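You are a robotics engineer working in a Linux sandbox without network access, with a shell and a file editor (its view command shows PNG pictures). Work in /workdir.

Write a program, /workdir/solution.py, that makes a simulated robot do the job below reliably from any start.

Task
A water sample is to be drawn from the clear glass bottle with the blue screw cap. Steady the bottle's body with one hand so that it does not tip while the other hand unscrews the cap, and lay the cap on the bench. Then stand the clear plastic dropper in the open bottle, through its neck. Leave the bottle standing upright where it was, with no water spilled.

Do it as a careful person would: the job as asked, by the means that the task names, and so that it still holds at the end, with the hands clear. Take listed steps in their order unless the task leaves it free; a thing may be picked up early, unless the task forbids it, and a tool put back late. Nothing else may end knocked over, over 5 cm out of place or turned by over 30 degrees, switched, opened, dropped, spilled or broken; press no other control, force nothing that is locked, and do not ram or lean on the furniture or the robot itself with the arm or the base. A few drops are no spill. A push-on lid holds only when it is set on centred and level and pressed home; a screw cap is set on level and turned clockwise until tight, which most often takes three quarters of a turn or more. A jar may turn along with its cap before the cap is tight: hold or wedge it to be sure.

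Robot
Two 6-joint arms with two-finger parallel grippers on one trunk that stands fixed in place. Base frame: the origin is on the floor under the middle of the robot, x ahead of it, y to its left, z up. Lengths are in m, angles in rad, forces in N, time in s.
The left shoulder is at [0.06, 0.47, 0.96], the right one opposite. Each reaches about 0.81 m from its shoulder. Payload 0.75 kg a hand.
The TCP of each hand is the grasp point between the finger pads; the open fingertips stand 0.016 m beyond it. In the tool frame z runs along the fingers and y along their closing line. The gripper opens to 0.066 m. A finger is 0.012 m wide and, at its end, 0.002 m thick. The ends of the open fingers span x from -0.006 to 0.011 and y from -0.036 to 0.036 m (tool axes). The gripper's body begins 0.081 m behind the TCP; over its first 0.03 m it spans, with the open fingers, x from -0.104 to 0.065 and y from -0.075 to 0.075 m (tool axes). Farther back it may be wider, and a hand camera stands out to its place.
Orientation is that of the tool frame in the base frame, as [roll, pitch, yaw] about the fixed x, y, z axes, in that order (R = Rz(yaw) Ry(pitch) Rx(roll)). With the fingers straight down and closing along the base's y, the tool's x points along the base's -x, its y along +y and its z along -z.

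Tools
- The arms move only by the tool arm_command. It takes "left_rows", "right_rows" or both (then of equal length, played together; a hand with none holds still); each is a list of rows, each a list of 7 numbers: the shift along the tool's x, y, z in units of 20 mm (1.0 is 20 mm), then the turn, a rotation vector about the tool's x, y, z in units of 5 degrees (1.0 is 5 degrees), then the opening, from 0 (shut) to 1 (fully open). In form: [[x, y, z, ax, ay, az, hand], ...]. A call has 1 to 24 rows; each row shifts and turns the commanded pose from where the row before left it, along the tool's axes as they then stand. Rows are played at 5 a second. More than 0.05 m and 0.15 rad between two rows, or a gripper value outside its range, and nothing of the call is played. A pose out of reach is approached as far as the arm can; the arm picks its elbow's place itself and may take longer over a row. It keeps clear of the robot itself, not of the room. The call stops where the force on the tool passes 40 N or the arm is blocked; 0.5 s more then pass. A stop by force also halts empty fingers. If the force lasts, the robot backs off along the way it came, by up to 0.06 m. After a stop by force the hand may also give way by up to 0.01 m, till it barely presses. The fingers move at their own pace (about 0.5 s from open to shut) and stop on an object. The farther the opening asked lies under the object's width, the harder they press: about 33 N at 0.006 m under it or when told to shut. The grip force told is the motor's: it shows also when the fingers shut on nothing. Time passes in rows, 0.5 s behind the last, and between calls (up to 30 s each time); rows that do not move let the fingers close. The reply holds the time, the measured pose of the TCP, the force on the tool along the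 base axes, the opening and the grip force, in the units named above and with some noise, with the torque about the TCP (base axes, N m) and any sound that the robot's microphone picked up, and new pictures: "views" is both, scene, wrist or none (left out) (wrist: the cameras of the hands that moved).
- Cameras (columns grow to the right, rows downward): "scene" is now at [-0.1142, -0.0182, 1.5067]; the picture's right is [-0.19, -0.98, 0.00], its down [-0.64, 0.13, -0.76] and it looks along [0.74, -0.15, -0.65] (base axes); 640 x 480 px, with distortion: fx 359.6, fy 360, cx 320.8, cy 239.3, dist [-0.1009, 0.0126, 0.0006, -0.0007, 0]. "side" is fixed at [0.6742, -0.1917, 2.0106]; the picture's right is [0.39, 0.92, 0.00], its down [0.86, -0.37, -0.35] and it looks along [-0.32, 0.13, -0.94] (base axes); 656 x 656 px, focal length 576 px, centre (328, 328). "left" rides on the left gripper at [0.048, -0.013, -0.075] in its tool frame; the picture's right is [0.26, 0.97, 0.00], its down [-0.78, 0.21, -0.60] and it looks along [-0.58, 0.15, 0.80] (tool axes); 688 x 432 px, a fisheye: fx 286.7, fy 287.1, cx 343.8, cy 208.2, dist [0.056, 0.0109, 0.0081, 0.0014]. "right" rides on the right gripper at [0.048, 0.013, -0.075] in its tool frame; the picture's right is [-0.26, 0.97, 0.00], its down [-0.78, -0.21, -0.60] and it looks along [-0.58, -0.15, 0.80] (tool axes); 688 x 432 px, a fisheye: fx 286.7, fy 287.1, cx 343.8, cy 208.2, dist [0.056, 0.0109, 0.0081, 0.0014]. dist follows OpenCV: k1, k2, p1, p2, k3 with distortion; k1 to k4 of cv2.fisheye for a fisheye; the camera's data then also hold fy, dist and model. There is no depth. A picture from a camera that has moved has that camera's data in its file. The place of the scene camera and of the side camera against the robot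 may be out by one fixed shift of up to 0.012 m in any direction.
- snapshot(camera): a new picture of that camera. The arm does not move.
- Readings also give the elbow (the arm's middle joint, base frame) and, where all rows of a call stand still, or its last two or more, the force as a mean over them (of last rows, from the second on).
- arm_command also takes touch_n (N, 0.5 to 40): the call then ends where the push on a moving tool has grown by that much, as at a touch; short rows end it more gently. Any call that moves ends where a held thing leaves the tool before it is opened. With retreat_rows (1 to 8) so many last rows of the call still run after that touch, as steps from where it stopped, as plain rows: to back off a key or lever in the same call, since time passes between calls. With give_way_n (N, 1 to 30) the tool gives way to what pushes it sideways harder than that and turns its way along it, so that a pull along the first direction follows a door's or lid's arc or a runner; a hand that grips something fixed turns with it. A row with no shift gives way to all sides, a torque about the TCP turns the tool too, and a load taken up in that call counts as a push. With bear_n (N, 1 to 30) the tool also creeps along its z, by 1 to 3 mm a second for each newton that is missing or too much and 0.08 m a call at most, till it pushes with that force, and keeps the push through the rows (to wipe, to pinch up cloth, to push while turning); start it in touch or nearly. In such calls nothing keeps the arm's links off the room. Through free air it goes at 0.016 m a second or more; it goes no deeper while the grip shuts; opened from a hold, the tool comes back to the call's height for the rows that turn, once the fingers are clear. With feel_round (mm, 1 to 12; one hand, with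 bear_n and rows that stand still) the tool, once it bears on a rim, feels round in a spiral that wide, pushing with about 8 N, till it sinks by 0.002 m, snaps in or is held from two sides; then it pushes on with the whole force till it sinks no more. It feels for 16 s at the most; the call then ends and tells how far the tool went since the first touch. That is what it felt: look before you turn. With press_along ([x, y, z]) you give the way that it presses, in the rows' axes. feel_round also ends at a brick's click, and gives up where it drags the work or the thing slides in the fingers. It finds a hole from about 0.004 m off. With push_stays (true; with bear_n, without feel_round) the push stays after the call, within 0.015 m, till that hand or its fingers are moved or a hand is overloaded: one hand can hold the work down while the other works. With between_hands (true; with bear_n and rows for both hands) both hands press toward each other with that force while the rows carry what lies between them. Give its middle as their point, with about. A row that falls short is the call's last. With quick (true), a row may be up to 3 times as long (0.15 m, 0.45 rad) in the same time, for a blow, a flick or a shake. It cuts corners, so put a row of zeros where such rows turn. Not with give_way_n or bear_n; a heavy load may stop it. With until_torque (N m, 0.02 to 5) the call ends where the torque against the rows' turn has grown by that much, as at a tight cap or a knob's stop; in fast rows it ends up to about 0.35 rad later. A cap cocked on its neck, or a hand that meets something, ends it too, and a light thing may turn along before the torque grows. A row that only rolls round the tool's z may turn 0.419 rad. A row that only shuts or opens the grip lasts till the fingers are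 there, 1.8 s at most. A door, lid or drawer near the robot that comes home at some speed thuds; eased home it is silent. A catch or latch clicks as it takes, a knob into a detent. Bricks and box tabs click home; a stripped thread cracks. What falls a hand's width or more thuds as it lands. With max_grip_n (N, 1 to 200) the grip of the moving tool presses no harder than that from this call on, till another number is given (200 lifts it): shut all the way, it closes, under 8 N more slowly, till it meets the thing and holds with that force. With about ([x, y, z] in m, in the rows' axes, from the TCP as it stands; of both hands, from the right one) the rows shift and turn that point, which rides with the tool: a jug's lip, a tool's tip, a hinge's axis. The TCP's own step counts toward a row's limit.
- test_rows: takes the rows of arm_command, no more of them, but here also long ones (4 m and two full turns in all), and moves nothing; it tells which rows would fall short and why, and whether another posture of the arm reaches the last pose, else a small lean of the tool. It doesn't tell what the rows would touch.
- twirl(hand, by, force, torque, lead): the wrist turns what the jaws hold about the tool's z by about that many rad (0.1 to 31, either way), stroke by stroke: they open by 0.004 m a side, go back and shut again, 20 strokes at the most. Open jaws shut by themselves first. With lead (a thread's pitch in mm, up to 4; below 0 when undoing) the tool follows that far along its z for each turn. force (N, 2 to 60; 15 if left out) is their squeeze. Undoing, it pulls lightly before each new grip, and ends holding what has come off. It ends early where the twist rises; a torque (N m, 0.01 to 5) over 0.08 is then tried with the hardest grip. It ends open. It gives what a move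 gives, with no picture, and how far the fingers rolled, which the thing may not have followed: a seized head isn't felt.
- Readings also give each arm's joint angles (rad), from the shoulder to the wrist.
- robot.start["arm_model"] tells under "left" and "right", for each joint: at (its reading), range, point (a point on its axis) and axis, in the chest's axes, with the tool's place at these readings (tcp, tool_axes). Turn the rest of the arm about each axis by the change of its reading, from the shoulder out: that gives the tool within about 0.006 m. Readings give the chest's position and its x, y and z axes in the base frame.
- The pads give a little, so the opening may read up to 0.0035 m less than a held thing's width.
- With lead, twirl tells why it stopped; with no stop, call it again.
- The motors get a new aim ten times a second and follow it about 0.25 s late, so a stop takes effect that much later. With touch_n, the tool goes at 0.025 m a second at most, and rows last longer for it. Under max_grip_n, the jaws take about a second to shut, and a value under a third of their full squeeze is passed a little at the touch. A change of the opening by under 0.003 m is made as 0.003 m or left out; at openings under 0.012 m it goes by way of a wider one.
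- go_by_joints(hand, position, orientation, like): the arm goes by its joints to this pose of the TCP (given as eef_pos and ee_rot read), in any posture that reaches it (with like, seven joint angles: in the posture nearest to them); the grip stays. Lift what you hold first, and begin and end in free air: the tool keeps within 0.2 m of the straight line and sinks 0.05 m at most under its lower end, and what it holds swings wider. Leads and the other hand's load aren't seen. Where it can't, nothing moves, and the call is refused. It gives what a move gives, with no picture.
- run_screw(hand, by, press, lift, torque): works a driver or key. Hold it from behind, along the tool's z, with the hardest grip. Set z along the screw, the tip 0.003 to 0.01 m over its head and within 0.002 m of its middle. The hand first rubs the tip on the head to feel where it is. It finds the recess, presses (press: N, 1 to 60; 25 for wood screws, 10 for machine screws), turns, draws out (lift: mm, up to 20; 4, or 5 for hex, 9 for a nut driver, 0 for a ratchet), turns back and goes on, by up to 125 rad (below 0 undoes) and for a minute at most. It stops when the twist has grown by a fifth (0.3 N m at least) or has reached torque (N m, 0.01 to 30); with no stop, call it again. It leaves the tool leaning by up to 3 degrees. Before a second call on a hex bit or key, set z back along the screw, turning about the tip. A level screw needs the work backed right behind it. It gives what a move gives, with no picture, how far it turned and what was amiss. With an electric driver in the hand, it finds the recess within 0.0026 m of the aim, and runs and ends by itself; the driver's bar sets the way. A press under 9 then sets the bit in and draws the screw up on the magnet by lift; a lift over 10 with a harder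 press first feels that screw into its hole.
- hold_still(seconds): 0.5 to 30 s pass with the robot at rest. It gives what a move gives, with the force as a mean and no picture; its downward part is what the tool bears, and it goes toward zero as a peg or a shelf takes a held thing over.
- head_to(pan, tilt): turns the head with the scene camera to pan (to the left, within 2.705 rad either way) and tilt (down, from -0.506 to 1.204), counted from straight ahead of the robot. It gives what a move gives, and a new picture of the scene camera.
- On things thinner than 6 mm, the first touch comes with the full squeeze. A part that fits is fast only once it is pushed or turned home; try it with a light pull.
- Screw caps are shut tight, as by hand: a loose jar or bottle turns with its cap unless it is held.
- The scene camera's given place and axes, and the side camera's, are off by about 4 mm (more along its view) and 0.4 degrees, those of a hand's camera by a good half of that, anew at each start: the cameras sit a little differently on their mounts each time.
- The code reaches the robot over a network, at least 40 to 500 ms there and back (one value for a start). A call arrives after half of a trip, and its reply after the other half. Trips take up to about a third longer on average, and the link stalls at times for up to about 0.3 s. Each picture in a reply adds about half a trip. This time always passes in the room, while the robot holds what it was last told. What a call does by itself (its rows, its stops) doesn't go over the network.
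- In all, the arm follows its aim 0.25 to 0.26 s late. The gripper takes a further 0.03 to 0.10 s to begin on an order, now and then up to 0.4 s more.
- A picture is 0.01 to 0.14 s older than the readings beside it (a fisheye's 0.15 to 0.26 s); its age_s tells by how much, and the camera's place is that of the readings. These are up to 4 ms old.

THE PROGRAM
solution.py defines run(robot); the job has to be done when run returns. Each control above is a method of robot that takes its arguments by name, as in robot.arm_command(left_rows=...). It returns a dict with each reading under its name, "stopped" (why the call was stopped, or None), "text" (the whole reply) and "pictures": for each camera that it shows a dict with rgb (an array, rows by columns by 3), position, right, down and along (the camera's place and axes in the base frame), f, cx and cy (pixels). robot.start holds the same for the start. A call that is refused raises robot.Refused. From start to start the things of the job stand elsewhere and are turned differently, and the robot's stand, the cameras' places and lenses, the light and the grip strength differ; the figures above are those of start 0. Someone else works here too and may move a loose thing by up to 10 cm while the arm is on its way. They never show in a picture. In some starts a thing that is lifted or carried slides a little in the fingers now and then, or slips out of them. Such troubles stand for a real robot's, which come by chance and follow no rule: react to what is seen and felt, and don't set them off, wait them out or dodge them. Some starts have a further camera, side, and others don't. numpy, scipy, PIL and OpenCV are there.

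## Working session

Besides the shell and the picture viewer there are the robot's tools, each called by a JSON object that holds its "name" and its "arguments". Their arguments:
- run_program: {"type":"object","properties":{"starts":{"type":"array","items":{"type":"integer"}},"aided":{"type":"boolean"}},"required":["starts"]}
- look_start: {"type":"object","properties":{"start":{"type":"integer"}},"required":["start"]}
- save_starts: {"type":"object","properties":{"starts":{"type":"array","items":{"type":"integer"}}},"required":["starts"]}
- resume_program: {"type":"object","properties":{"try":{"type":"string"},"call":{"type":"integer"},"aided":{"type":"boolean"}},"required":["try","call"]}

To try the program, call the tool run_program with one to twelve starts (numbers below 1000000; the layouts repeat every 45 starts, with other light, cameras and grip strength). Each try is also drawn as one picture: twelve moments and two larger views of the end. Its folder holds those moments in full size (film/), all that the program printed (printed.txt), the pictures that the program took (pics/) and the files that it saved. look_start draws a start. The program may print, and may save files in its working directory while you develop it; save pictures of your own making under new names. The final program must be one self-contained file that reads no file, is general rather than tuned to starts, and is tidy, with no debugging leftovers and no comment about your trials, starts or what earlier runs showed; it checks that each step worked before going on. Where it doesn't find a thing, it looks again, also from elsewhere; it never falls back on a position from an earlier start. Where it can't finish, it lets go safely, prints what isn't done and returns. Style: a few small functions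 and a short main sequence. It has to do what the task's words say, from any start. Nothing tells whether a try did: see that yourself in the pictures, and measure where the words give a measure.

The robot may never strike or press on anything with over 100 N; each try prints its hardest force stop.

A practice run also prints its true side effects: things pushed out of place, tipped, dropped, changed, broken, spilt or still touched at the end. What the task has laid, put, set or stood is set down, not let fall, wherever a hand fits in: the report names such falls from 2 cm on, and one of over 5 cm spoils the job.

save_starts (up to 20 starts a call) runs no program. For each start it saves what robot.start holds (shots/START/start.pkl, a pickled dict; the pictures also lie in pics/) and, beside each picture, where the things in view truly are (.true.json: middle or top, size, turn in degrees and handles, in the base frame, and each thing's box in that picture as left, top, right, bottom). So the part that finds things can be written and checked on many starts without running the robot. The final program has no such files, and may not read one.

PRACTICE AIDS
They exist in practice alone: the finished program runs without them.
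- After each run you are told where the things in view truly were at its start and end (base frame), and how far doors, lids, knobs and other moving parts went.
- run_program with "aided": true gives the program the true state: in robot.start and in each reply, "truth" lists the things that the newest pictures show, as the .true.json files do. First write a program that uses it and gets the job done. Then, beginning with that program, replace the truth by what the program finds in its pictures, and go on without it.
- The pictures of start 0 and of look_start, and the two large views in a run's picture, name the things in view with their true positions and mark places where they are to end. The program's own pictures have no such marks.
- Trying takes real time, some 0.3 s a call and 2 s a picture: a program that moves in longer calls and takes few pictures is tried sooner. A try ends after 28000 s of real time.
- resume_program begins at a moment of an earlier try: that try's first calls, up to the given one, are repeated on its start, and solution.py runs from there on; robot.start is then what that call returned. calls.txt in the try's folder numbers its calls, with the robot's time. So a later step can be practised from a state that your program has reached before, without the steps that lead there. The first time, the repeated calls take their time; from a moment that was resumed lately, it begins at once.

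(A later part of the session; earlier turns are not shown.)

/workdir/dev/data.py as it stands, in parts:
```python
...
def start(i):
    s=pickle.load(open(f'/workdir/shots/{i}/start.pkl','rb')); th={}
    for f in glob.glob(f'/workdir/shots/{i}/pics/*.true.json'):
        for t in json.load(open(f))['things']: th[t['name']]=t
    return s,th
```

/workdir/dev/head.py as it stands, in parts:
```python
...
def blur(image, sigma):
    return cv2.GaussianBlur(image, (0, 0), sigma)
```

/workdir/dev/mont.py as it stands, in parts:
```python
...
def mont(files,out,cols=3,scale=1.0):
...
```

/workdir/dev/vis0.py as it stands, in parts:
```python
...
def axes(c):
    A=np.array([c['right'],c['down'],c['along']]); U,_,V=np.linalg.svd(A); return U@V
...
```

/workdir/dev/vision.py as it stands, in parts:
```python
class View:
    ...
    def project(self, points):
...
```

```bash
cd /workdir/dev; cat job.py dev_tail.py aid.py t12.py data.py build.sh
```

```text
class Job:
    def __init__(self, robot):
        self.rig = Rig(robot)
        self.arms = [Arm(self.rig, "left"), Arm(self.rig, "right")]
        self.bench = self.bottle = self.home = self.cap = self.keeper = None
        self.capped = True

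    def head_views(self):
        yield self.rig.snapshot("scene")
        for pan, tilt in ((0.35, 0.8), (-0.35, 0.8), (0.0, 0.72)):
            yield View(self.rig.call("head_to", pan=pan, tilt=tilt)["pictures"]["scene"])

    def find_bottle(self):
        for view in self.head_views():
            bottle = (spot_cap if self.capped else spot_bottle)(view, np.array([0.52, 0, CAP_LEVEL]), [0.24, 0.36])
            if bottle is not None:
                self.bottle, self.bench = bottle, self.bench or Bench(view, bottle)
                return
        raise Failure("the bottle is not in sight")

    def dropper_in(self, view, centre, reach):
        return spot_dropper(view, centre, reach, lambda points: self.bench.value(self.bench.bare, points)
                            & ~view.behind_bottle(points, self.bottle))

    def find_dropper(self):
        for view in self.head_views():
            dropper = self.dropper_in(view, np.array([0.45, 0, DROPPER_LEVEL]), [0.2, 0.36])
            if dropper is not None:
                return dropper
        raise Failure("the dropper is not in sight")

    def sight_bottle(self, arm, reach):
        view = arm.look()
        spot, fit = (spot_cap, fit_cap) if self.capped else (spot_bottle, fit_bottle)
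        found = spot(view, self.bottle, reach)
        found = None if found is None else fit(view, found)
        if found is None or abs(found[2] - CAP_LEVEL) > 0.03:
            raise Failure("the bottle is not where it was seen")
        arm.shift[2] += CAP_LEVEL - found[2]
        self.bottle = at_height(found, CAP_LEVEL)

    def take_bottle(self, arm):
        if self.keeper is arm:
            return
        self.leave_bottle()
        arm.grip(FULL_OPENING)
        arm.reach(*hold_pose(arm, self.bottle, 0.17, 1.12, 0.8))
        self.sight_bottle(arm, 0.12)
        arm.move(*hold_pose(arm, self.bottle, 0.11, 1.04, 0.6), tries=2)
        self.sight_bottle(arm, 0.02)
        arm.move(*hold_pose(arm, self.bottle, 0.065), tries=3)
        self.sight_bottle(arm, 0.012)
        arm.move(*hold_pose(arm, self.bottle, 0.055), tries=3)
        self.keeper, self.home = arm, self.bottle if self.home is None else self.home
        for push in (0.008, 0.014, 0.02, 0.026):
            arm.move(*hold_pose(arm, self.bottle, HOLD_DEPTH - push), step=0.004, learn=False)
            if arm.grip(0.061) > 0.064 and arm.grip(0) > 0.063:
                return
            arm.grip(FULL_OPENING)
        raise Failure("the bottle is not in the hand")

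    def held_bottle(self):
        p, R = self.keeper.pose()
        return at_height(p + HOLD_DEPTH * R[:, 2] / np.linalg.norm(R[:2, 2]), CAP_LEVEL)

    def slide_bottle(self, goal):
        self.keeper.move(*hold_pose(self.keeper, goal), step=0.006, learn=False)
        self.bottle = self.held_bottle()
        if self.keeper.reading("width") < 0.058:
            raise Failure("the bottle slipped from the hand")

    def leave_bottle(self):
        if self.keeper is not None:
            arm, self.bottle, self.keeper = self.keeper, self.held_bottle(), None
            arm.grip(FULL_OPENING)
            arm.move(*hold_pose(arm, self.bottle, 0.065), step=0.006)
            arm.move(*hold_pose(arm, self.bottle, 0.12, 1.13, 0.7))
            arm.park()

    def centre_over_cap(self, arm, rolls):
        azimuth = arm.bearing(self.bottle)
        arm.reach(at_height(self.bottle - 0.07 * level(azimuth), 1.13), aim(azimuth, np.pi / 2))
        self.sight_bottle(arm, 0.05)
        seen = []
        for roll in rolls[::-1]:
            arm.move(at_height(self.bottle, 1.085), aim(azimuth, np.pi / 2, roll), step=0.025, tries=2)
            self.sight_bottle(arm, 0.02)
            seen.append(self.bottle)
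        arm.move(at_height(np.mean(seen, 0), CAP_LEVEL + 0.007), aim(azimuth, np.pi / 2, rolls[0]), step=0.01, tries=3)

    def cap_lifts_off(self, arm):
        (p, R), held = arm.pose(), self.keeper.pose()[0]
        arm.move(p + 0.015 * UP, R, step=0.004, learn=False)
        if (arm.pose()[0] - p - self.keeper.pose()[0] + held)[2] > 0.009:
            return True
        arm.move(p, R, step=0.004, tries=3)
        return False

    def unscrew(self, arm):
        middle = -1.2 * arm.side
        self.centre_over_cap(arm, [middle + STROKE / 2, middle - STROKE / 2])
        for stroke in range(12):
            if not 0.04 < arm.grip(0) < 0.052:
                raise Failure("the cap is not in the hand")
            arm.roll(-STROKE)
            if self.keeper.reading("width") < 0.058:
                raise Failure("the bottle slipped from the hand")
            if stroke >= 3 and self.cap_lifts_off(arm):
                self.capped = False
                p, R = arm.pose()
                arm.move(p + 0.03 * UP, R, step=0.006)
                arm.move(p + 0.05 * UP - 0.11 * level(arm.bearing(p)), aim(arm.bearing(p), np.pi / 2))
                return
            arm.grip(FULL_OPENING)
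            arm.roll(STROKE)
        raise Failure("the cap does not come off")

    def lay_cap(self, arm, dropper):
        self.cap = plan_cap_place(arm, self.bench, self.bottle, self.home, dropper)
        R = aim(arm.bearing(self.cap), np.pi / 2)
        above = at_height(self.cap - 0.03 * level(arm.bearing(self.cap)), 1.1)
        arm.move(above, R, step=0.02)
        arm.move(at_height(self.cap, BENCH + 0.04), R, tries=2)
        arm.move(at_height(self.cap, BENCH + 0.012), R, step=0.004, learn=False)
        arm.grip(FULL_OPENING)
        arm.move(at_height(self.cap, BENCH + 0.06), R, step=0.01)
        arm.move(above, R)
        arm.park()

    def pick_dropper(self, arm, dropper, grip):
        poses = pick_poses(arm, dropper, *grip)
        arm.travel(posture(arm, poses)[1])
        seen = self.dropper_in(arm.look(), dropper[0], 0.12)
        if seen is None or apart(seen[0], dropper[0]) > 0.04 or np.cos(seen[1] - dropper[1]) < 0.97:
            raise Failure("the dropper is not where it was seen")
        arm.move(*pick_poses(arm, seen, *grip)[1], tries=2)
        seen = self.dropper_in(arm.look(), seen[0], 0.02) or seen
        above, _, (p, R) = pick_poses(arm, seen, *grip)
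        arm.grip(0.036)
        arm.move(p + 0.015 * UP, R, tries=3)
        arm.look()
        arm.move(p - 0.006 * UP, R, step=0.005, learn=False)
        arm.grip(0)
        arm.move(p + 0.04 * UP, R, step=0.008)
        arm.look()
        if arm.reading("width") < 0.003:
            raise Failure("the dropper is not in the hand")
        return seen

    def shift_dropper(self, dropper):
        _, arm, grip = plan_fetch(self.arms, dropper, self.bottle)
        dropper = self.pick_dropper(arm, dropper, grip)
        place = plan_lay(self.arms, arm, grip, self.bench, dropper, self.bottle, self.cap) or dropper
        above, near, (p, R) = pick_poses(arm, place, *grip)
        arm.move(p + 0.04 * UP, R)
        arm.move(p - 0.003 * UP, R, step=0.005, learn=False)
        arm.grip(0.036)
        arm.move(*near, step=0.01)
        arm.move(*above)
        arm.grip(FULL_OPENING)
        arm.park()

    def stand_dropper(self):
        for _ in range(3):
            dropper = self.find_dropper()
            strain, arm, grip = plan_pick(self.arms, dropper, self.bottle)
            if strain < 1:
                break
            self.shift_dropper(dropper)
        dropper = self.pick_dropper(arm, dropper, grip)
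        arm.move(*pick_poses(arm, dropper, *grip)[0])
        lean, swing = grip[1], plan_insert(arm, self.bottle, grip[1])[1]
        arm.travel(posture(arm, insert_poses(arm, self.bottle, lean, swing))[1] - [0, 0.2, 0, 0, 0, 0])
        for stage in (0, 1):
            arm.move(*insert_poses(arm, self.bottle, lean, swing)[stage], tries=3)
            self.sight_bottle(arm, 0.12 if stage == 0 else 0.02)
        poses = insert_poses(arm, self.bottle, lean, swing)
        for pose in poses[1:]:
            arm.move(*pose, step=0.006, tries=2)
            arm.look()
        arm.grip(0.04)
        p, R = poses[-1]
        arm.move(p + 0.04 * UP - 0.03 * R[:, 2], R, step=0.008)
        arm.grip(FULL_OPENING)
        arm.look()
        arm.move(*poses[0])
        arm.look()
        arm.park()


def run(robot):
    job = Job(robot)
    job.find_bottle()
    dropper = job.find_dropper()
    spot, carrier, holder, twister = plan_spot(job.arms, job.bench, job.bottle, dropper)
    print(spot, carrier.name, holder.name)
    job.take_bottle(carrier)
    job.slide_bottle(spot)
    job.take_bottle(holder)
    job.unscrew(twister)
    if carrier is holder:
        job.slide_bottle(job.home)
    job.leave_bottle()
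    job.lay_cap(twister, dropper)
    if carrier is twister:
        job.take_bottle(carrier)
        job.slide_bottle(job.home)
        job.leave_bottle()
    job.stand_dropper()
    job.rig.snapshot("scene")


import pickle
np.set_printoptions(precision=3, suppress=True, linewidth=220)
LOG=[]; TRUE={}; VIEWS=[]
_call=Rig.call
def call(self,tool,**k):
    r=_call(self,tool,**k); LOG.append((tool,k,{a:b for a,b in r.items() if a!='pictures'}))
    for t in r.get('truth',[]) or []: TRUE[t['name']]=t
    if r.get('stopped'): print(f'[{len(LOG)}] STOP',tool,r['stopped'][:90])
    if 'sound' in r.get('text','') or 'heard' in r.get('text',''): print(f'[{len(LOG)}] SOUND',[l for l in r['text'].split('\n') if 'sound' in l or 'heard' in l])
    if tool in('snapshot','head_to'):
        VIEWS.append(dict(n=len(LOG),cam=k.get('camera','scene'),pic=list(r['pictures'].values())[0],truth={t['name']:t for t in r.get('truth',[]) or []},known=dict(TRUE)))
    return r
Rig.call=call
def note(a,tag='',p=None,R=None):
    p1,R1=a.pose(); e='' if p is None else 'err %s %s'%(np.round((p1-p)*1e3,1),np.round(np.degrees(rotvec(R1@R.T)),1))
    print(f"[{len(LOG)}] {a.name[0]} {tag}",p1,e,'w',a.reading('width'),'F',np.round(a.reading('contact_force')).astype(int),'b',np.round(a.bias*1e3).astype(int),'t',a.rig.state['time'])
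def wrap(cls,name,after):
    f=getattr(cls,name)
    def g(self,*a,**k):
        r=f(self,*a,**k); after(self,r,*a,**k); return r
    setattr(cls,name,g)
def tr(*names): return ' '.join(f"{n} {TRUE[n]['centre']} yaw {TRUE[n].get('yaw')} tilt {TRUE[n].get('tilt')};" for n in names if n in TRUE)
wrap(Arm,'move',lambda s,r,p,R,*a,**k:note(s,'mv',p,R))
wrap(Arm,'travel',lambda s,r,q:(note(s,'travel'),print('      dq',np.round((s.joints()-q)*1e3))))
wrap(Arm,'grip',lambda s,r,w:print(f'[{len(LOG)}]   {s.name[0]} grip {w:.3f} -> {r}'))
wrap(Arm,'look',lambda s,v:VIEWS[-1].update(origin=v.origin.copy(),axes=v.axes.copy(),pose=s.pose(),width=s.reading('width')))
wrap(Job,'sight_bottle',lambda s,r,arm,reach:print(f'[{len(LOG)}]   bottle',s.bottle,'shift %.1f'%(arm.shift[2]*1e3),'twist',np.round(np.degrees(rotvec(arm.twist)),1),tr('lab bottle')))
wrap(Job,'dropper_in',lambda s,r,*a:print(f'[{len(LOG)}]   dropper',r and (r[0],round(np.degrees(r[1]))),tr('dropper')))
_run=run
def run(robot):
    try: _run(robot)
    finally: pickle.dump((LOG,VIEWS),open('log.pkl','wb'))
def spot_bottle(view,centre,reach): return centre
def fit_bottle(view,centre): return centre
exec(open('head.py').read()); exec(open('vision.py').read())
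from data import *
from mont import mont
ims=[]
for i in range(12):
  s,th=start(i)
  for side in('left','right'):
    v=View(s['pictures'][side]); p=np.array(s[side+'_eef_pos']); R=Rotation.from_euler('xyz',s[side+'_ee_rot']).as_matrix()
    for sg in(-1,1):
        pts=np.array([[x,sg*y,0.016] for x,y in((-0.006,0.033),(0.011,0.033),(0.011,0.036),(-0.006,0.036))])
        uv=v.project(p+pts@R.T); m=np.round(uv.mean(0))
        im=cv2.warpAffine(v.rgb[:,:,::-1].astype(np.uint8),np.array([[2.5,0,110-2.5*m[0]],[0,2.5,110-2.5*m[1]]]),(220,220),flags=cv2.INTER_CUBIC)
        im=np.clip((im/255.)**0.6*255,0,255).astype(np.uint8)
        cv2.polylines(im,[np.round((uv-m)*2.5+110).astype(np.int32)],True,(0,255,255)); cv2.putText(im,f'{i}{side[0]}',(3,15),0,0.6,(0,0,255),2); ims.append(im)
mont(ims,'../v/a.jpg',8)
import json,glob,pickle,numpy as np
def start(i):
    s=pickle.load(open(f'/workdir/shots/{i}/start.pkl','rb')); th={}
    for f in glob.glob(f'/workdir/shots/{i}/pics/*.true.json'):
        for t in json.load(open(f))['things']: th[t['name']]=t
    return s,th
cd /workdir/dev; cat head.py vision.py motion.py plan.py job.py "$@" > ../solution.py; python3 -c "import ast;ast.parse(open('../solution.py').read())"
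```

```bash
cd /workdir/dev; cat mont.py; python3 mont.py 2 1 ../shots/2/pics/000_left.png ../shots/2/pics/000_right.png ../shots/5/pics/000_left.png ../shots/1/pics/000_right.png; ls ../shots/2/pics; cat ../shots/2/pics/000_left.json
```

```text
import sys,cv2,numpy as np,glob,os
def mont(files,out,cols=3,scale=1.0):
    ims=[]
    for f in files:
        im=cv2.imread(f) if isinstance(f,str) else f
        if scale!=1: im=cv2.resize(im,None,fx=scale,fy=scale,interpolation=cv2.INTER_AREA if scale<1 else cv2.INTER_CUBIC)
        if isinstance(f,str): cv2.putText(im,os.path.basename(f)[:-4],(5,18),0,0.55,(0,255,255),1)
        ims.append(im)
    h=max(i.shape[0] for i in ims);w=max(i.shape[1] for i in ims)
    rows=(len(ims)+cols-1)//cols
    M=np.zeros((h*rows,w*cols,3),np.uint8)
    for k,i in enumerate(ims): M[k//cols*h:k//cols*h+i.shape[0],k%cols*w:k%cols*w+i.shape[1]]=i
    cv2.imwrite(out,M,[1,90])
if __name__=='__main__':
    mont(sys.argv[3:],'/workdir/v/a.jpg',int(sys.argv[1]),float(sys.argv[2]))
000_left.json
000_left.png
000_left.true.json
000_right.json
000_right.png
000_right.true.json
000_scene.json
000_scene.png
000_scene.true.json
000_side.json
000_side.png
000_side.true.json
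{"position": [0.2536, 0.4576, 1.2339], "right": [-0.2539, 0.9673, 0.0004], "down": [0.7803, 0.2046, 0.5909], "along": [0.5715, 0.1503, -0.8068], "f": 286.7, "cx": 343.8, "cy": 208.2, "fy": 287.1, "dist": [0.056, 0.0109, 0.0081, 0.0014], "model": "fisheye", "age_s": 0.18}
```

View /workdir/v/a.jpg

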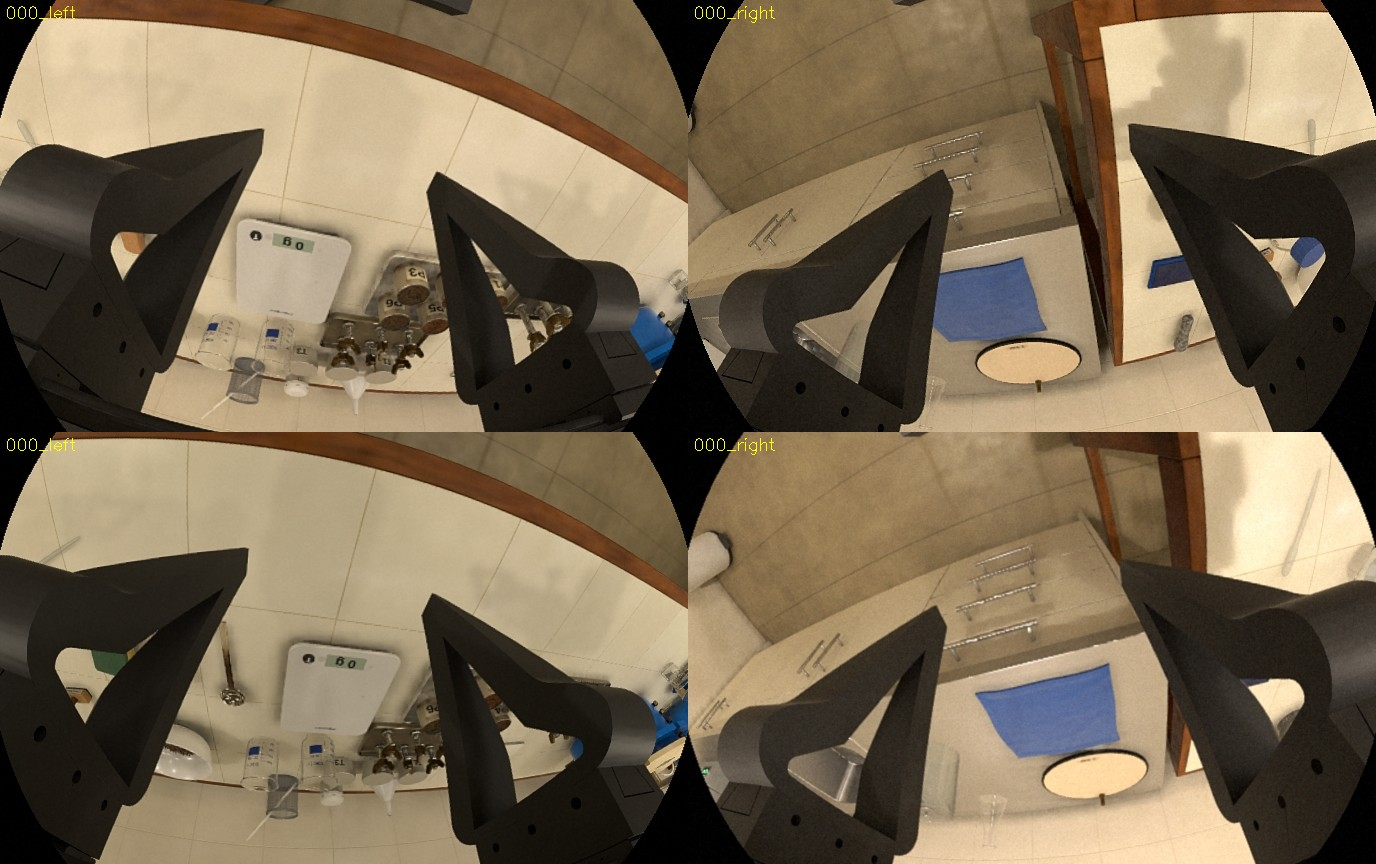

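```bash
cd /workdir/dev; cat > t13.py <<'E'
exec(open('head.py').read()); exec(open('vision.py').read())
from data import *
from mont import mont
np.set_printoptions(precision=2,suppress=True,linewidth=200)
def poly(P,n=(14,8,14)):
    return np.vstack([np.linspace(a,b,k+2)[1:-1] for a,b,k in zip(P[:-1],P[1:],n)])
def edges(v,dark,pts,span):
    uv=v.project(pts); E=[];N=[];C=[]
    t=np.gradient(uv,axis=0); n=t[:,::-1]*[1,-1]; n/=np.linalg.norm(n,axis=1,keepdims=True)
    return uv,n
V=[]
for i in range(45):
  s,th=start(i)
  for side in('left','right'):
    v=View(s['pictures'][side]); p=np.array(s[side+'_eef_pos']); R=Rotation.from_euler('xyz',s[side+'_ee_rot']).as_matrix()
    v.origin=(v.origin-p)@R; v.axes=v.axes@R
    V.append((i,side,v,blur(np.log(v.grey+10),0.6)))
def shape(a):
    return np.array([[a[0],a[1],-15],[a[2],a[3],16],[a[4],33,16+a[6]],[a[5],33,-15]])*1e-3
def probe(v,img,P,shift,span):
    E=[];N=[];C=[]
    for sg in(1,-1):
      Q=P*[1,sg,1]+shift
      for a,b,k in zip(Q[:-1],Q[1:],(14,8,14)):
        uv=v.project(np.linspace(a,b,k+2)); t=np.gradient(uv,axis=0)[1:-1]; uv=uv[1:-1]
        n=sg*t[:,::-1]*[-1,1]; n/=np.linalg.norm(n,axis=1,keepdims=True)
        pr=uv[:,None]+np.arange(-span,span,0.25)[:,None]*n[:,None]
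        pf=map_coordinates(img,pr.T[::-1],order=1,mode='nearest').T
        d=pf[:,8:]-pf[:,:-8]
        E.append(pr[np.arange(k),d.argmax(1)+4]);N.append(n);C.append(d.max(1))
    return np.vstack(E),np.vstack(N),np.concatenate(C)
def pts(P): return np.vstack([poly(P),poly(P*[1,-1,1])])
a=np.array([16,46,6,35,-6,-12,0.])
S=np.zeros((len(V),3))
for span in (24,16,10,6,4,4):
    P=shape(a); D=[probe(v,img,P,S[k],span) for k,(i,side,v,img) in enumerate(V)]
    for it in range(2):
        def res(a): 
            Q=pts(shape(a)); return np.concatenate([(((v.project(Q+S[k])-D[k][0])*D[k][1]).sum(1))[D[k][2]>0.25] for k,(i,side,v,img) in enumerate(V)])
        f=least_squares(res,a,loss='cauchy',f_scale=span/6); a=f.x
        Q=pts(shape(a))
        for k,(i,side,v,img) in enumerate(V):
            S[k]=least_squares(lambda s:(((v.project(Q+s)-D[k][0])*D[k][1]).sum(1))[D[k][2]>0.25],S[k],loss='cauchy',f_scale=span/6,x_scale=1e-3).x
        m=S.mean(0); S-=m
    print(span,a,m*1e3,S.std(0)*1e3,np.median(abs(f.fun)),len(f.fun)/len(V))
print(S[0::2].mean(0)*1e3,S[1::2].mean(0)*1e3); print(np.linalg.norm(S,axis=1)*1e3)
ims=[]
for k,(i,side,v,img) in enumerate(V[:12]):
    for sg in(-1,1):
        uv=v.project(shape(a)*[1,sg,1]+S[k]); m=np.round(uv[2])
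        im=cv2.warpAffine(v.rgb[:,:,::-1].astype(np.uint8),np.array([[2.5,0,110-2.5*m[0]],[0,2.5,110-2.5*m[1]]]),(220,220),flags=cv2.INTER_CUBIC)
        im=np.clip((im/255.)**0.6*255,0,255).astype(np.uint8)
        for u in v.project(poly(shape(a)*[1,sg,1])+S[k]): cv2.circle(im,tuple(np.round((u-m)*2.5+110).astype(int)),1,(0,255,255))
        cv2.putText(im,f'{i}{side[0]}',(3,15),0,0.6,(0,0,255),2); ims.append(im)
mont(ims,'../v/a.jpg',6)
E
python3 t13.py
```

```text
24 [14.85 47.31  8.49 33.04 -1.67 -6.27 -5.75] [ 0.03 -0.14 -0.1 ] [2.26 1.64 2.63] 0.6431539898717131 69.86666666666666
16 [14.87 46.76  8.75 32.92 -1.06 -6.47 -2.11] [ 0.01 -0.12 -0.08] [2.09 1.57 2.75] 0.42631379518007184 69.64444444444445
10 [14.81 47.    8.64 33.24 -1.01 -6.62 -1.89] [ 0.02 -0.11 -0.08] [2.1  1.56 2.66] 0.3974737834062616 68.85555555555555
6 [14.77 47.13  8.63 33.32 -0.93 -6.82 -1.85] [ 0.02 -0.09 -0.07] [2.1  1.56 2.64] 0.34495117111015056 68.37777777777778
4 [14.76 47.16  8.6  33.41 -0.88 -6.94 -1.82] [ 0.01 -0.07 -0.06] [2.1  1.56 2.66] 0.30248931618587493 67.85555555555555
4 [14.76 47.17  8.58 33.47 -0.88 -6.96 -1.77] [ 0.01 -0.08 -0.06] [2.1  1.56 2.66] 0.2784738282602144 67.73333333333333
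[-0.37 -0.4   0.15] [ 0.37  0.4  -0.15]
[ 1.79  3.46  3.53  2.5   5.45  3.25  1.16 10.46  4.24  3.82  4.23  2.47  2.35  1.38  2.24  1.89  1.94  1.59  1.61  2.    2.56  6.57  1.77  1.45  2.44  1.68  3.46  2.66  3.24  3.36  2.73  1.99  3.24
  1.62  2.43  2.58  4.89  2.16  4.07  1.8   1.45  2.79  3.46  3.16  4.57  1.68  1.29  2.84  4.52  5.97  2.4   6.44  0.73  2.3   1.92  1.43  3.11  5.45  5.19  7.65  7.43  1.91  2.6   2.93  3.    2.7
  3.4   8.71  2.92  2.88  1.92  8.83  1.01  2.23  2.88  2.25  1.28  1.3   6.68  5.    4.43  4.7   1.17  3.23  5.17  2.93  2.03  2.01  2.67  3.91]
```

View /workdir/v/a.jpg

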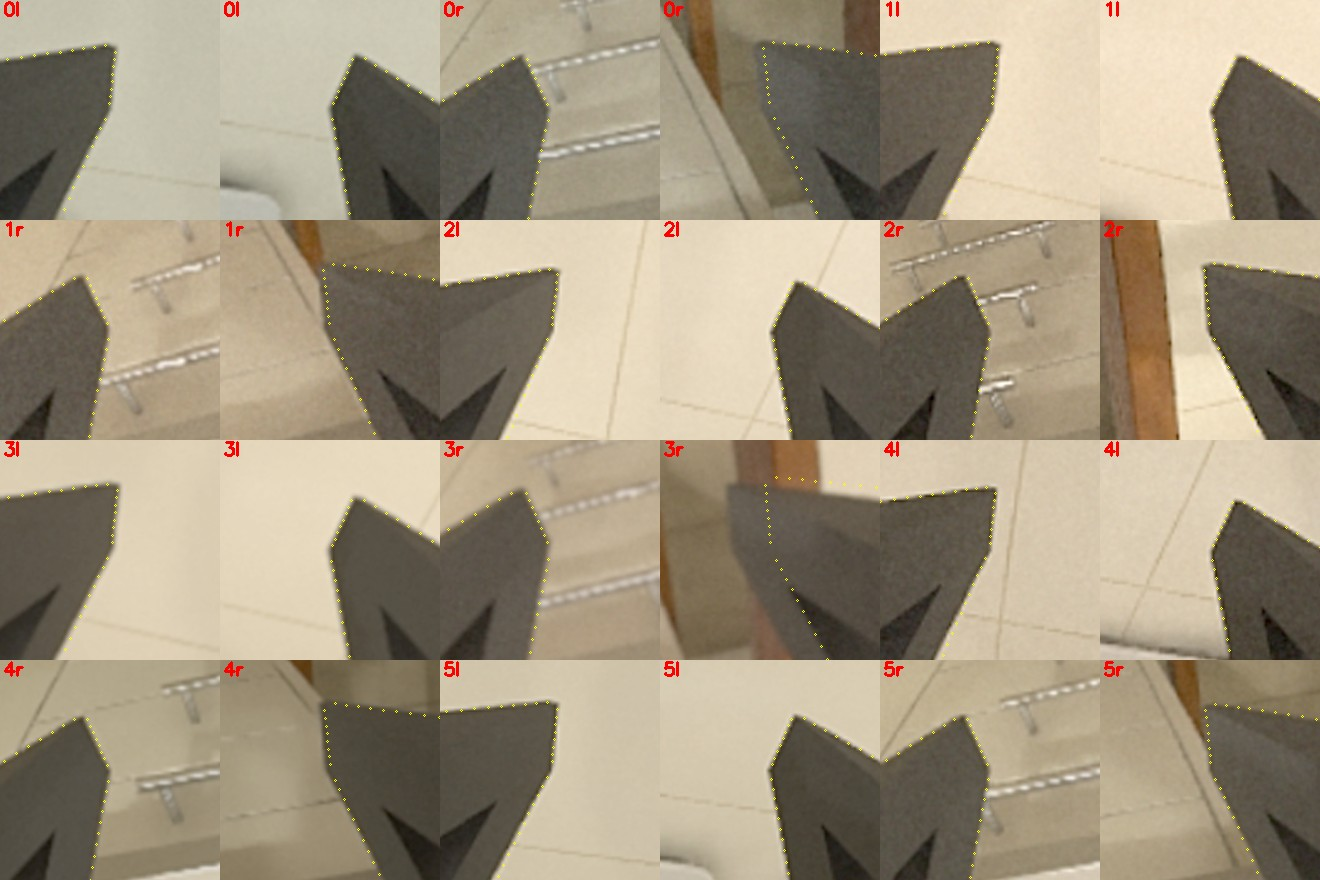

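```bash
cd /workdir/dev; sed -e "s/for side in('left','right'):/for side in('left',):/" t13.py > t13b.py; python3 t13b.py | head -12; python3 mont.py 2 1 ../runs/008_start0/pics/{099,103,107}_right.png ../runs/008_start0/pics/128_left.png ../runs/008_start1/pics/{083,087}_right.png; ls ../runs/008_start0/pics ../runs/008_start1/pics
```

```text
24 [13.7  51.88  8.09 33.41 -2.06 -7.31 -4.62] [ 0.21 -0.68 -0.52] [2.27 1.56 2.2 ] 0.8795288553663505 71.84444444444445
16 [13.46 50.53  8.27 33.43 -1.24 -7.68 -0.51] [ 0.23 -0.56 -0.67] [2.05 1.48 2.09] 0.6431195180620615 72.0
10 [13.42 50.77  8.24 33.55 -1.34 -7.93 -0.54] [ 0.21 -0.44 -0.6 ] [2.08 1.5  2.12] 0.47578716388447284 72.0
6 [13.4  50.85  8.23 33.56 -1.49 -8.08 -0.46] [ 0.22 -0.38 -0.61] [2.09 1.51 2.17] 0.4455861106028205 72.0
4 [13.38 50.95  8.22 33.56 -1.55 -8.13 -0.38] [ 0.25 -0.38 -0.68] [2.09 1.54 2.19] 0.39042038550336344 70.75555555555556
4 [13.38 50.92  8.22 33.56 -1.54 -8.12 -0.39] [ 0.24 -0.37 -0.67] [2.09 1.53 2.17] 0.3586525865691015 70.5111111111111
[-0.1   0.12  0.28] [ 0.11 -0.12 -0.3 ]
[1.27 3.88 5.39 1.2  3.87 4.26 2.45 2.   2.27 1.35 3.14 2.1  3.   3.81 3.48 2.64 3.82 2.37 4.37 4.01 1.12 2.97 4.16 1.41 4.34 2.18 0.59 2.52 3.39 5.55 7.83 2.28 2.66 3.51 3.19 1.57 1.55 2.4  1.09
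 6.35 3.9  1.45 5.18 1.92 2.69]
../runs/008_start0/pics:
000_left.json
000_left.png
000_right.json
000_right.png
000_scene.json
000_scene.png
000_side.json
000_side.png
001_scene.json
001_scene.png
002_scene.json
002_scene.png
006_right.json
006_right.png
009_right.json
009_right.png
014_right.json
014_right.png
033_left.json
033_left.png
037_left.json
037_left.png
041_left.json
041_left.png
048_right.json
048_right.png
052_right.json
052_right.png
057_right.json
057_right.png
099_right.json
099_right.png
103_right.json
103_right.png
107_right.json
107_right.png
126_scene.json
126_scene.png
128_left.json
128_left.png

../runs/008_start1/pics:
000_left.json
000_left.png
000_right.json
000_right.png
000_scene.json
000_scene.png
000_side.json
000_side.png
001_scene.json
001_scene.png
002_scene.json
002_scene.png
005_right.json
005_right.png
008_right.json
008_right.png
010_right.json
010_right.png
024_left.json
024_left.png
029_left.json
029_left.png
034_left.json
034_left.png
081_scene.json
081_scene.png
083_right.json
083_right.png
087_right.json
087_right.png
090_right.json
090_right.png
095_right.json
095_right.png
```

View /workdir/v/a.jpg

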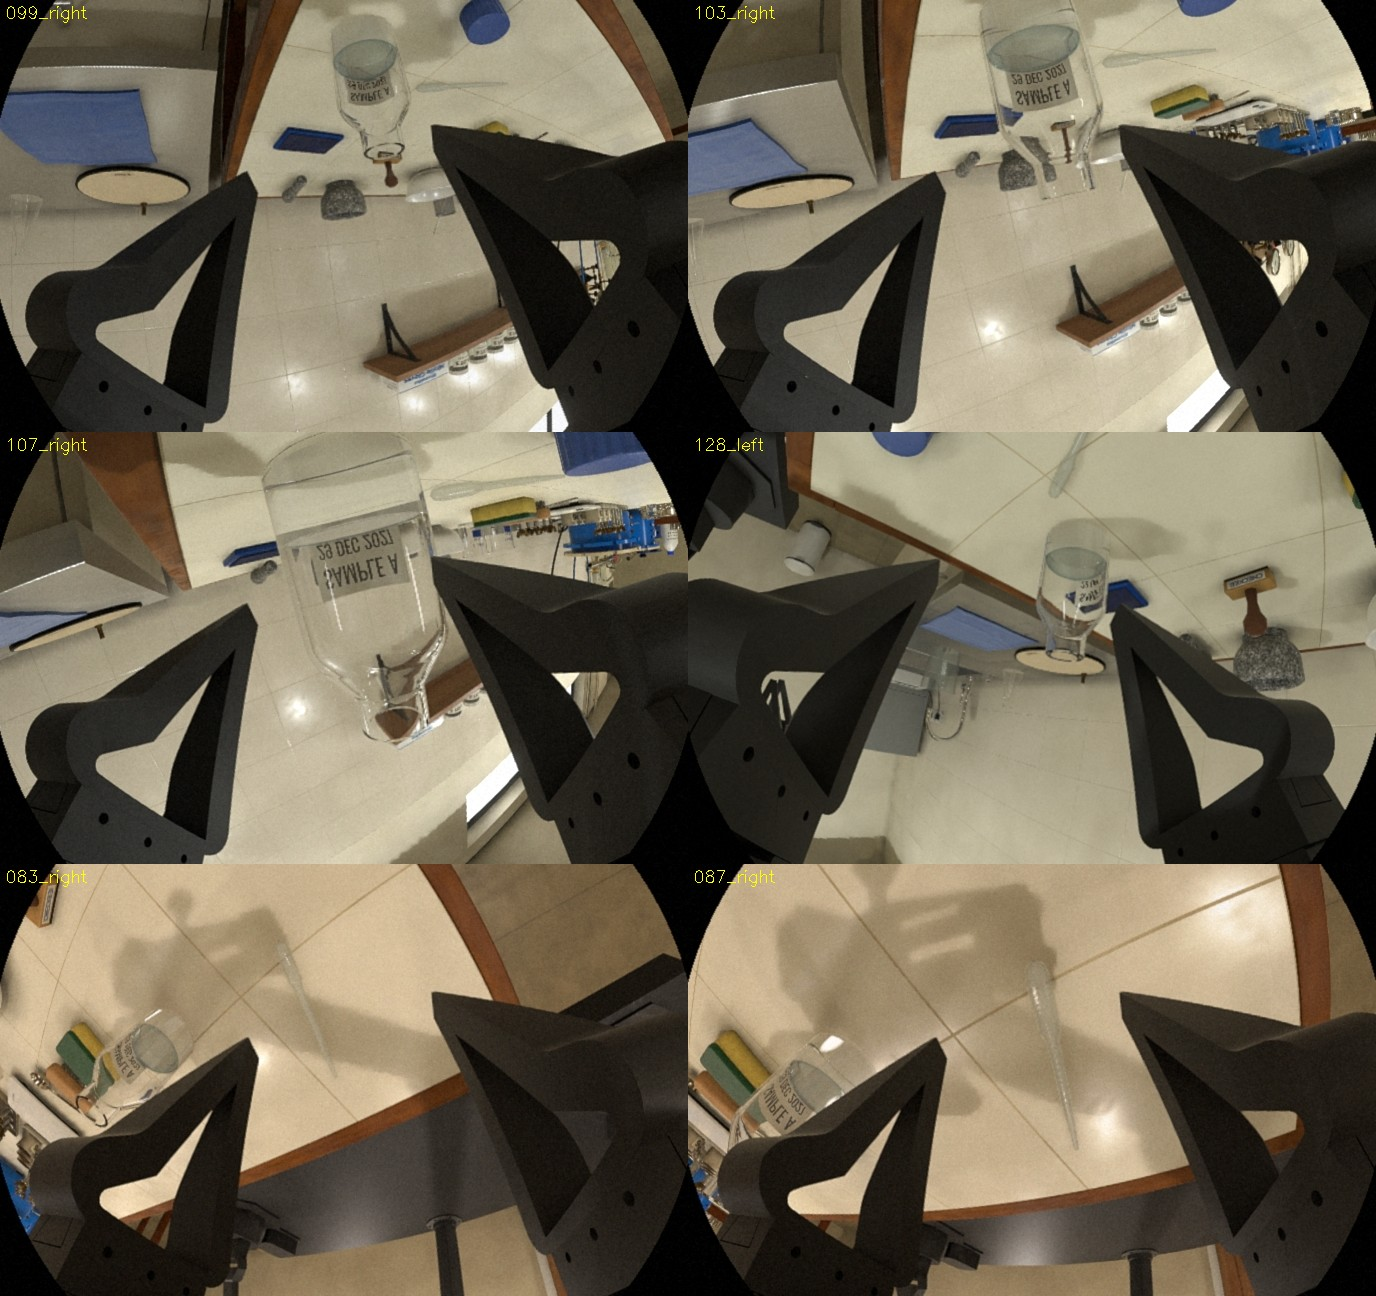

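```bash
cd /workdir/dev; python3 mont.py 2 1 ../runs/008_start1/pics/{090,095}_right.png ../runs/008_start1/pics/081_scene.png ../runs/008_start0/pics/126_scene.png
```

```text
(no output)
```

View /workdir/v/a.jpg

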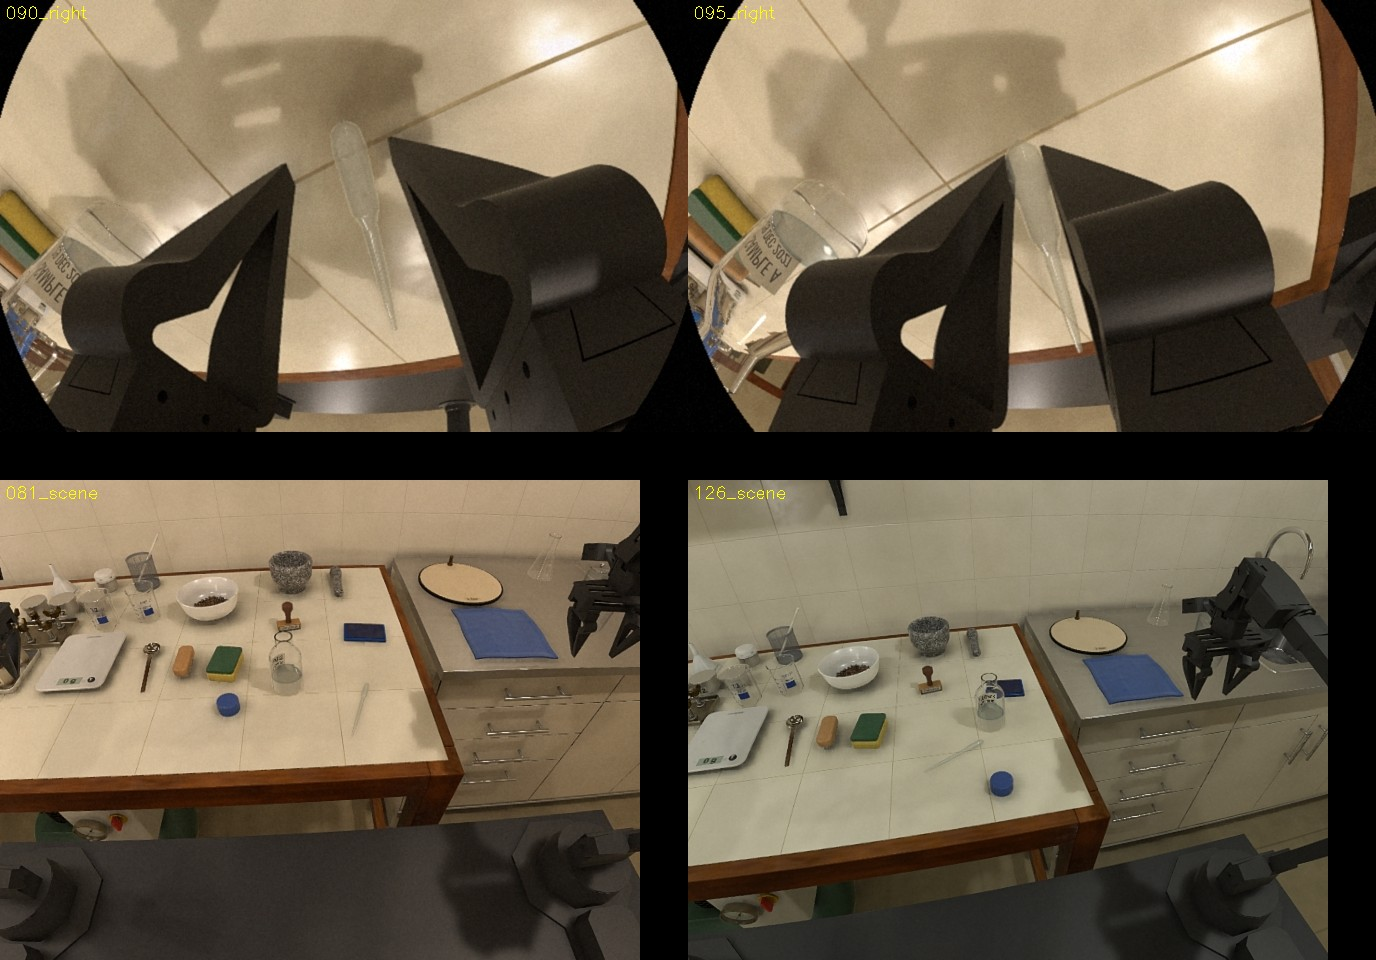

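```bash
cd /workdir/dev; cat >> t13.py <<'E'
# joint refit on good pictures
from scipy.sparse import lil_matrix
Q=pts(shape(a))
good=[k for k,(i,side,v,img) in enumerate(V) if (abs(((v.project(Q+S[k])-D[k][0])*D[k][1]).sum(1))<1.2).mean()>0.88 and (D[k][2]>0.25).mean()>0.9]
print(len(good),sum(V[k][1]=='left' for k in good))
for it in range(2):
  def res(x):
    Q=pts(shape(x[:7])); s=x[7:].reshape(-1,3)
    return np.concatenate([np.r_[((V[k][2].project(Q+s[j]*1e-3)-D[k][0])*D[k][1]).sum(1),s[j]*0.25] for j,k in enumerate(good)]+[s.mean(0)*30])
  f=least_squares(res,np.r_[a,S[good].ravel()*1e3],loss='soft_l1',f_scale=1.0,max_nfev=15)
  a=f.x[:7]; S[good]=f.x[7:].reshape(-1,3)*1e-3
  D=[probe(v,img,shape(a),S[k],4) for k,(i,side,v,img) in enumerate(V)]
  print(a,S[good].mean(0)*1e3,S[good].std(0)*1e3,np.median(abs(f.fun)))
for sd in('left','right'): print(sd,np.mean([S[k] for k in good if V[k][1]==sd],0)*1e3, f.fun[:-3].reshape(len(good),-1)[[V[k][1]==sd for k in good]].mean(0)[:72:3])
E
python3 t13.py | tail -6; python3 - <<'E'
from data import *
for i in (28,36):
    s,_=start(i); print(s['left_joint angles'],s['right_joint angles'],s['left_eef_pos'],s['right_eef_pos'])
E
```

```text
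  3.4   8.71  2.92  2.88  1.92  8.83  1.01  2.23  2.88  2.25  1.28  1.3   6.68  5.    4.43  4.7   1.17  3.23  5.17  2.93  2.03  2.01  2.67  3.91]
29 22
[15.81 46.37  9.56 32.87 -0.59 -6.25 -0.43] [-0.   -0.5  -1.56] [2.14 1.79 1.83] 0.32029831664340913
[15.85 46.35  9.61 32.82 -0.61 -6.25 -0.38] [-0.   -0.51 -1.67] [2.14 1.8  1.82] 0.29580313477463793
left [-0.36 -1.18 -1.65] [-0.03 -0.1   0.13  0.03  0.26  0.74  0.48  0.1   0.22 -0.06 -0.28 -0.6   0.1  -0.05 -0.01 -0.05 -0.07 -0.44 -0.78 -1.07 -0.33  0.11  0.79  1.36]
right [ 1.13  1.61 -1.76] [ 0.33  0.48  0.05 -0.34  0.01 -0.38 -0.92 -0.92 -0.42 -0.    0.67  1.26 -0.08 -0.01 -0.26 -0.08 -0.01  0.78  0.47  0.09  0.23  0.04 -0.43 -0.66]
[-0.002, -0.337, 0.0, 1.585, 0.002, 1.901, -0.003] [0.637, -0.017, 0.0, 0.977, 0.0, 2.192, 0.635] [0.3003, 0.4702, 1.1581] [0.2994, -0.2928, 1.2339]
[0.635, -0.026, 0.0, 0.984, 0.0, 2.19, 0.634] [0.0, -0.337, 0.0, 1.585, 0.0, 1.901, -0.003] [0.2978, 0.2945, 1.2344] [0.3007, -0.4697, 1.1583]
```

```bash
cd /workdir/dev; cat > t14.py <<'E'
exec(open('head.py').read()); exec(open('vision.py').read())
from data import *
import os
from mont import mont
np.set_printoptions(precision=2,suppress=True,linewidth=200)
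K=(14,8,14)
def poly(P): return np.vstack([np.linspace(a,b,k+2)[1:-1] for a,b,k in zip(P[:-1],P[1:],K)])
V=[]
for i in list(range(48))+[90,91]:
  s,th=start(i)
  for side in('left','right'):
    v=View(s['pictures'][side]); p=np.array(s[side+'_eef_pos']); R=Rotation.from_euler('xyz',s[side+'_ee_rot']).as_matrix()
    v.origin=(v.origin-p)@R; v.axes=v.axes@R
    V.append((i,side,v,blur(np.log(v.grey+10),0.6)))
def shape(a,sg):
    return np.array([[a[0],47*sg,-15],[a[1],a[2]*sg,16],[a[3],a[4]*sg,16],[a[5],33*sg,-15]])*1e-3
def probe(v,img,A,shift,span):
    E=[];N=[];C=[]
    for sg,a in zip((1,-1),A):
      Q=shape(a,sg)+shift
      for a,b,k in zip(Q[:-1],Q[1:],K):
        uv=v.project(np.linspace(a,b,k+2)); t=np.gradient(uv,axis=0)[1:-1]; uv=uv[1:-1]
        n=sg*t[:,::-1]*[-1,1]; n/=np.linalg.norm(n,axis=1,keepdims=True)
        pr=uv[:,None]+np.arange(-span,span,0.25)[:,None]*n[:,None]
        pf=map_coordinates(img,pr.T[::-1],order=1,mode='nearest').T
        d=pf[:,8:]-pf[:,:-8]
        E.append(pr[np.arange(k),d.argmax(1)+4]);N.append(n);C.append(d.max(1))
    return np.vstack(E),np.vstack(N),np.concatenate(C)
def pts(A): return np.vstack([poly(shape(A[0],1)),poly(shape(A[1],-1))])
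for side in ('left','right'):
  W=[x for x in V if x[1]==side]
  A=np.array([[14.8,8.6,33.4,-1,33,-7]]*2); S=np.zeros((len(W),3)); good=list(range(len(W)))
  for span in (22,14,8,5,4,4,4):
    D=[probe(v,img,A,S[k],span) for k,(i,_,v,img) in enumerate(W)]
    r=lambda Q,k,s:((W[k][2].project(Q+s)-D[k][0])*D[k][1]).sum(1)
    for it in range(2):
        Q=pts(A)
        for k in range(len(W)): S[k]=least_squares(lambda s:r(Q,k,s)[D[k][2]>0.2],S[k],loss='cauchy',f_scale=span/6,x_scale=1e-3).x
        if span<8: good=[k for k in range(len(W)) if (abs(r(Q,k,S[k]))<1.3).mean()>0.8]
        m=S[good].mean(0); S-=m
        f=least_squares(lambda a:np.concatenate([r(pts(a.reshape(2,6)),k,S[k])[D[k][2]>0.2] for k in good]),A.ravel(),loss='cauchy',f_scale=span/6); A=f.x.reshape(2,6)
    print(side,span,len(good),A.ravel(),m*1e3,S[good].std(0)*1e3,np.median(abs(f.fun)))
  print(np.median([r(pts(A),k,S[k]) for k in good],0))
E
python3 t14.py
```

```text
left 22 50 [14.52  8.19 33.27 -1.74 33.3  -8.05 14.69  8.48 33.47 -1.7  33.37 -3.22] [-0. -0.  0.] [2.03 1.46 2.29] 0.22809082575423445
left 14 50 [14.52  8.21 33.27 -1.87 33.29 -8.01 14.7   8.51 33.47 -1.71 33.36 -3.63] [ 0.   -0.   -0.01] [2.01 1.46 2.28] 0.2114907394858795
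left 8 50 [14.52  8.21 33.28 -1.87 33.29 -8.01 14.7   8.51 33.47 -1.75 33.38 -3.6 ] [ 0.   -0.   -0.01] [2.01 1.46 2.28] 0.238518661247253
left 5 50 [14.52  8.21 33.28 -1.86 33.29 -8.01 14.7   8.51 33.46 -1.73 33.37 -3.6 ] [ 0.   -0.   -0.01] [2.01 1.46 2.27] 0.24071368737448368
left 4 50 [14.52  8.2  33.28 -1.87 33.29 -8.02 14.7   8.51 33.47 -1.75 33.38 -3.58] [ 0.   -0.   -0.01] [2.01 1.46 2.28] 0.24186245788354194
left 4 50 [14.52  8.21 33.28 -1.87 33.29 -8.02 14.7   8.51 33.46 -1.74 33.37 -3.59] [ 0.   -0.   -0.01] [2.01 1.46 2.28] 0.24451200603989692
left 4 50 [14.52  8.2  33.28 -1.87 33.29 -8.02 14.7   8.51 33.47 -1.74 33.37 -3.59] [ 0.   -0.   -0.01] [2.01 1.46 2.27] 0.24257866282354085
[ 0.01  0.01  0.01  0.01  0.    0.    0.   -0.   -0.   -0.   -0.01 -0.01  0.    0.01  0.    0.    0.01  0.01  0.   -0.    0.    0.01 -0.02  0.    0.    0.01  0.    0.    0.01  0.    0.01 -0.01 -0.01
 -0.01 -0.    0.    0.   -0.02 -0.   -0.    0.01 -0.01  0.02 -0.01 -0.   -0.01 -0.01 -0.01 -0.01  0.   -0.01 -0.01 -0.02 -0.01 -0.01 -0.01 -0.01  0.02 -0.01 -0.   -0.   -0.01  0.01 -0.01  0.    0.
 -0.   -0.    0.    0.    0.    0.  ]
right 22 50 [15.15  9.4  32.55 -0.74 32.68 -3.08 14.95  8.75 33.35 -1.47 33.44 -7.49] [-0.15 -0.17  0.44] [2.27 1.45 3.37] 0.38544848884449046
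right 14 50 [15.16  9.24 32.76 -1.02 32.77 -3.61 14.95  8.75 33.37 -1.46 33.37 -7.64] [ 0.01  0.01 -0.03] [2.29 1.48 3.36] 0.28751278483939946
right 8 50 [15.13  9.15 32.98 -1.2  32.9  -4.01 14.94  8.75 33.37 -1.45 33.38 -7.64] [ 0.01  0.01 -0.02] [2.29 1.46 3.22] 0.23719644482450258
right 5 45 [15.37  9.26 33.39 -1.22 33.32 -2.98 15.11  8.89 33.48 -1.33 33.49 -7.37] [ 0.    0.   -0.01] [1.89 1.33 2.37] 0.22283232142271242
right 4 45 [15.36  9.26 33.39 -1.21 33.32 -2.98 15.11  8.89 33.48 -1.35 33.51 -7.38] [ 0.  0. -0.] [1.89 1.33 2.37] 0.23100628317665933
right 4 46 [15.25  9.19 33.28 -1.24 33.19 -3.34 15.03  8.83 33.43 -1.4  33.46 -7.5 ] [ 0.  0. -0.] [2.19 1.4  2.82] 0.24124861322816954
right 4 46 [15.25  9.19 33.26 -1.26 33.2  -3.33 15.04  8.82 33.43 -1.4  33.46 -7.49] [ 0.  0. -0.] [2.18 1.39 2.8 ] 0.2362984460485623
[-0.01 -0.01  0.02  0.04  0.13  0.14  0.03 -0.01  0.    0.01  0.   -0.22  0.01 -0.01  0.07 -0.02 -0.13 -0.08  0.01 -0.04 -0.06  0.02 -0.02 -0.02 -0.02 -0.04 -0.03 -0.02 -0.01  0.01 -0.    0.   -0.
  0.01  0.03 -0.05  0.01 -0.   -0.   -0.   -0.01 -0.01 -0.02 -0.01 -0.01 -0.02 -0.02 -0.01 -0.02  0.01  0.    0.01  0.01 -0.01 -0.02  0.02  0.01 -0.   -0.    0.    0.02  0.01 -0.01 -0.   -0.01 -0.01
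 -0.02 -0.01 -0.02 -0.01  0.03  0.21]
```

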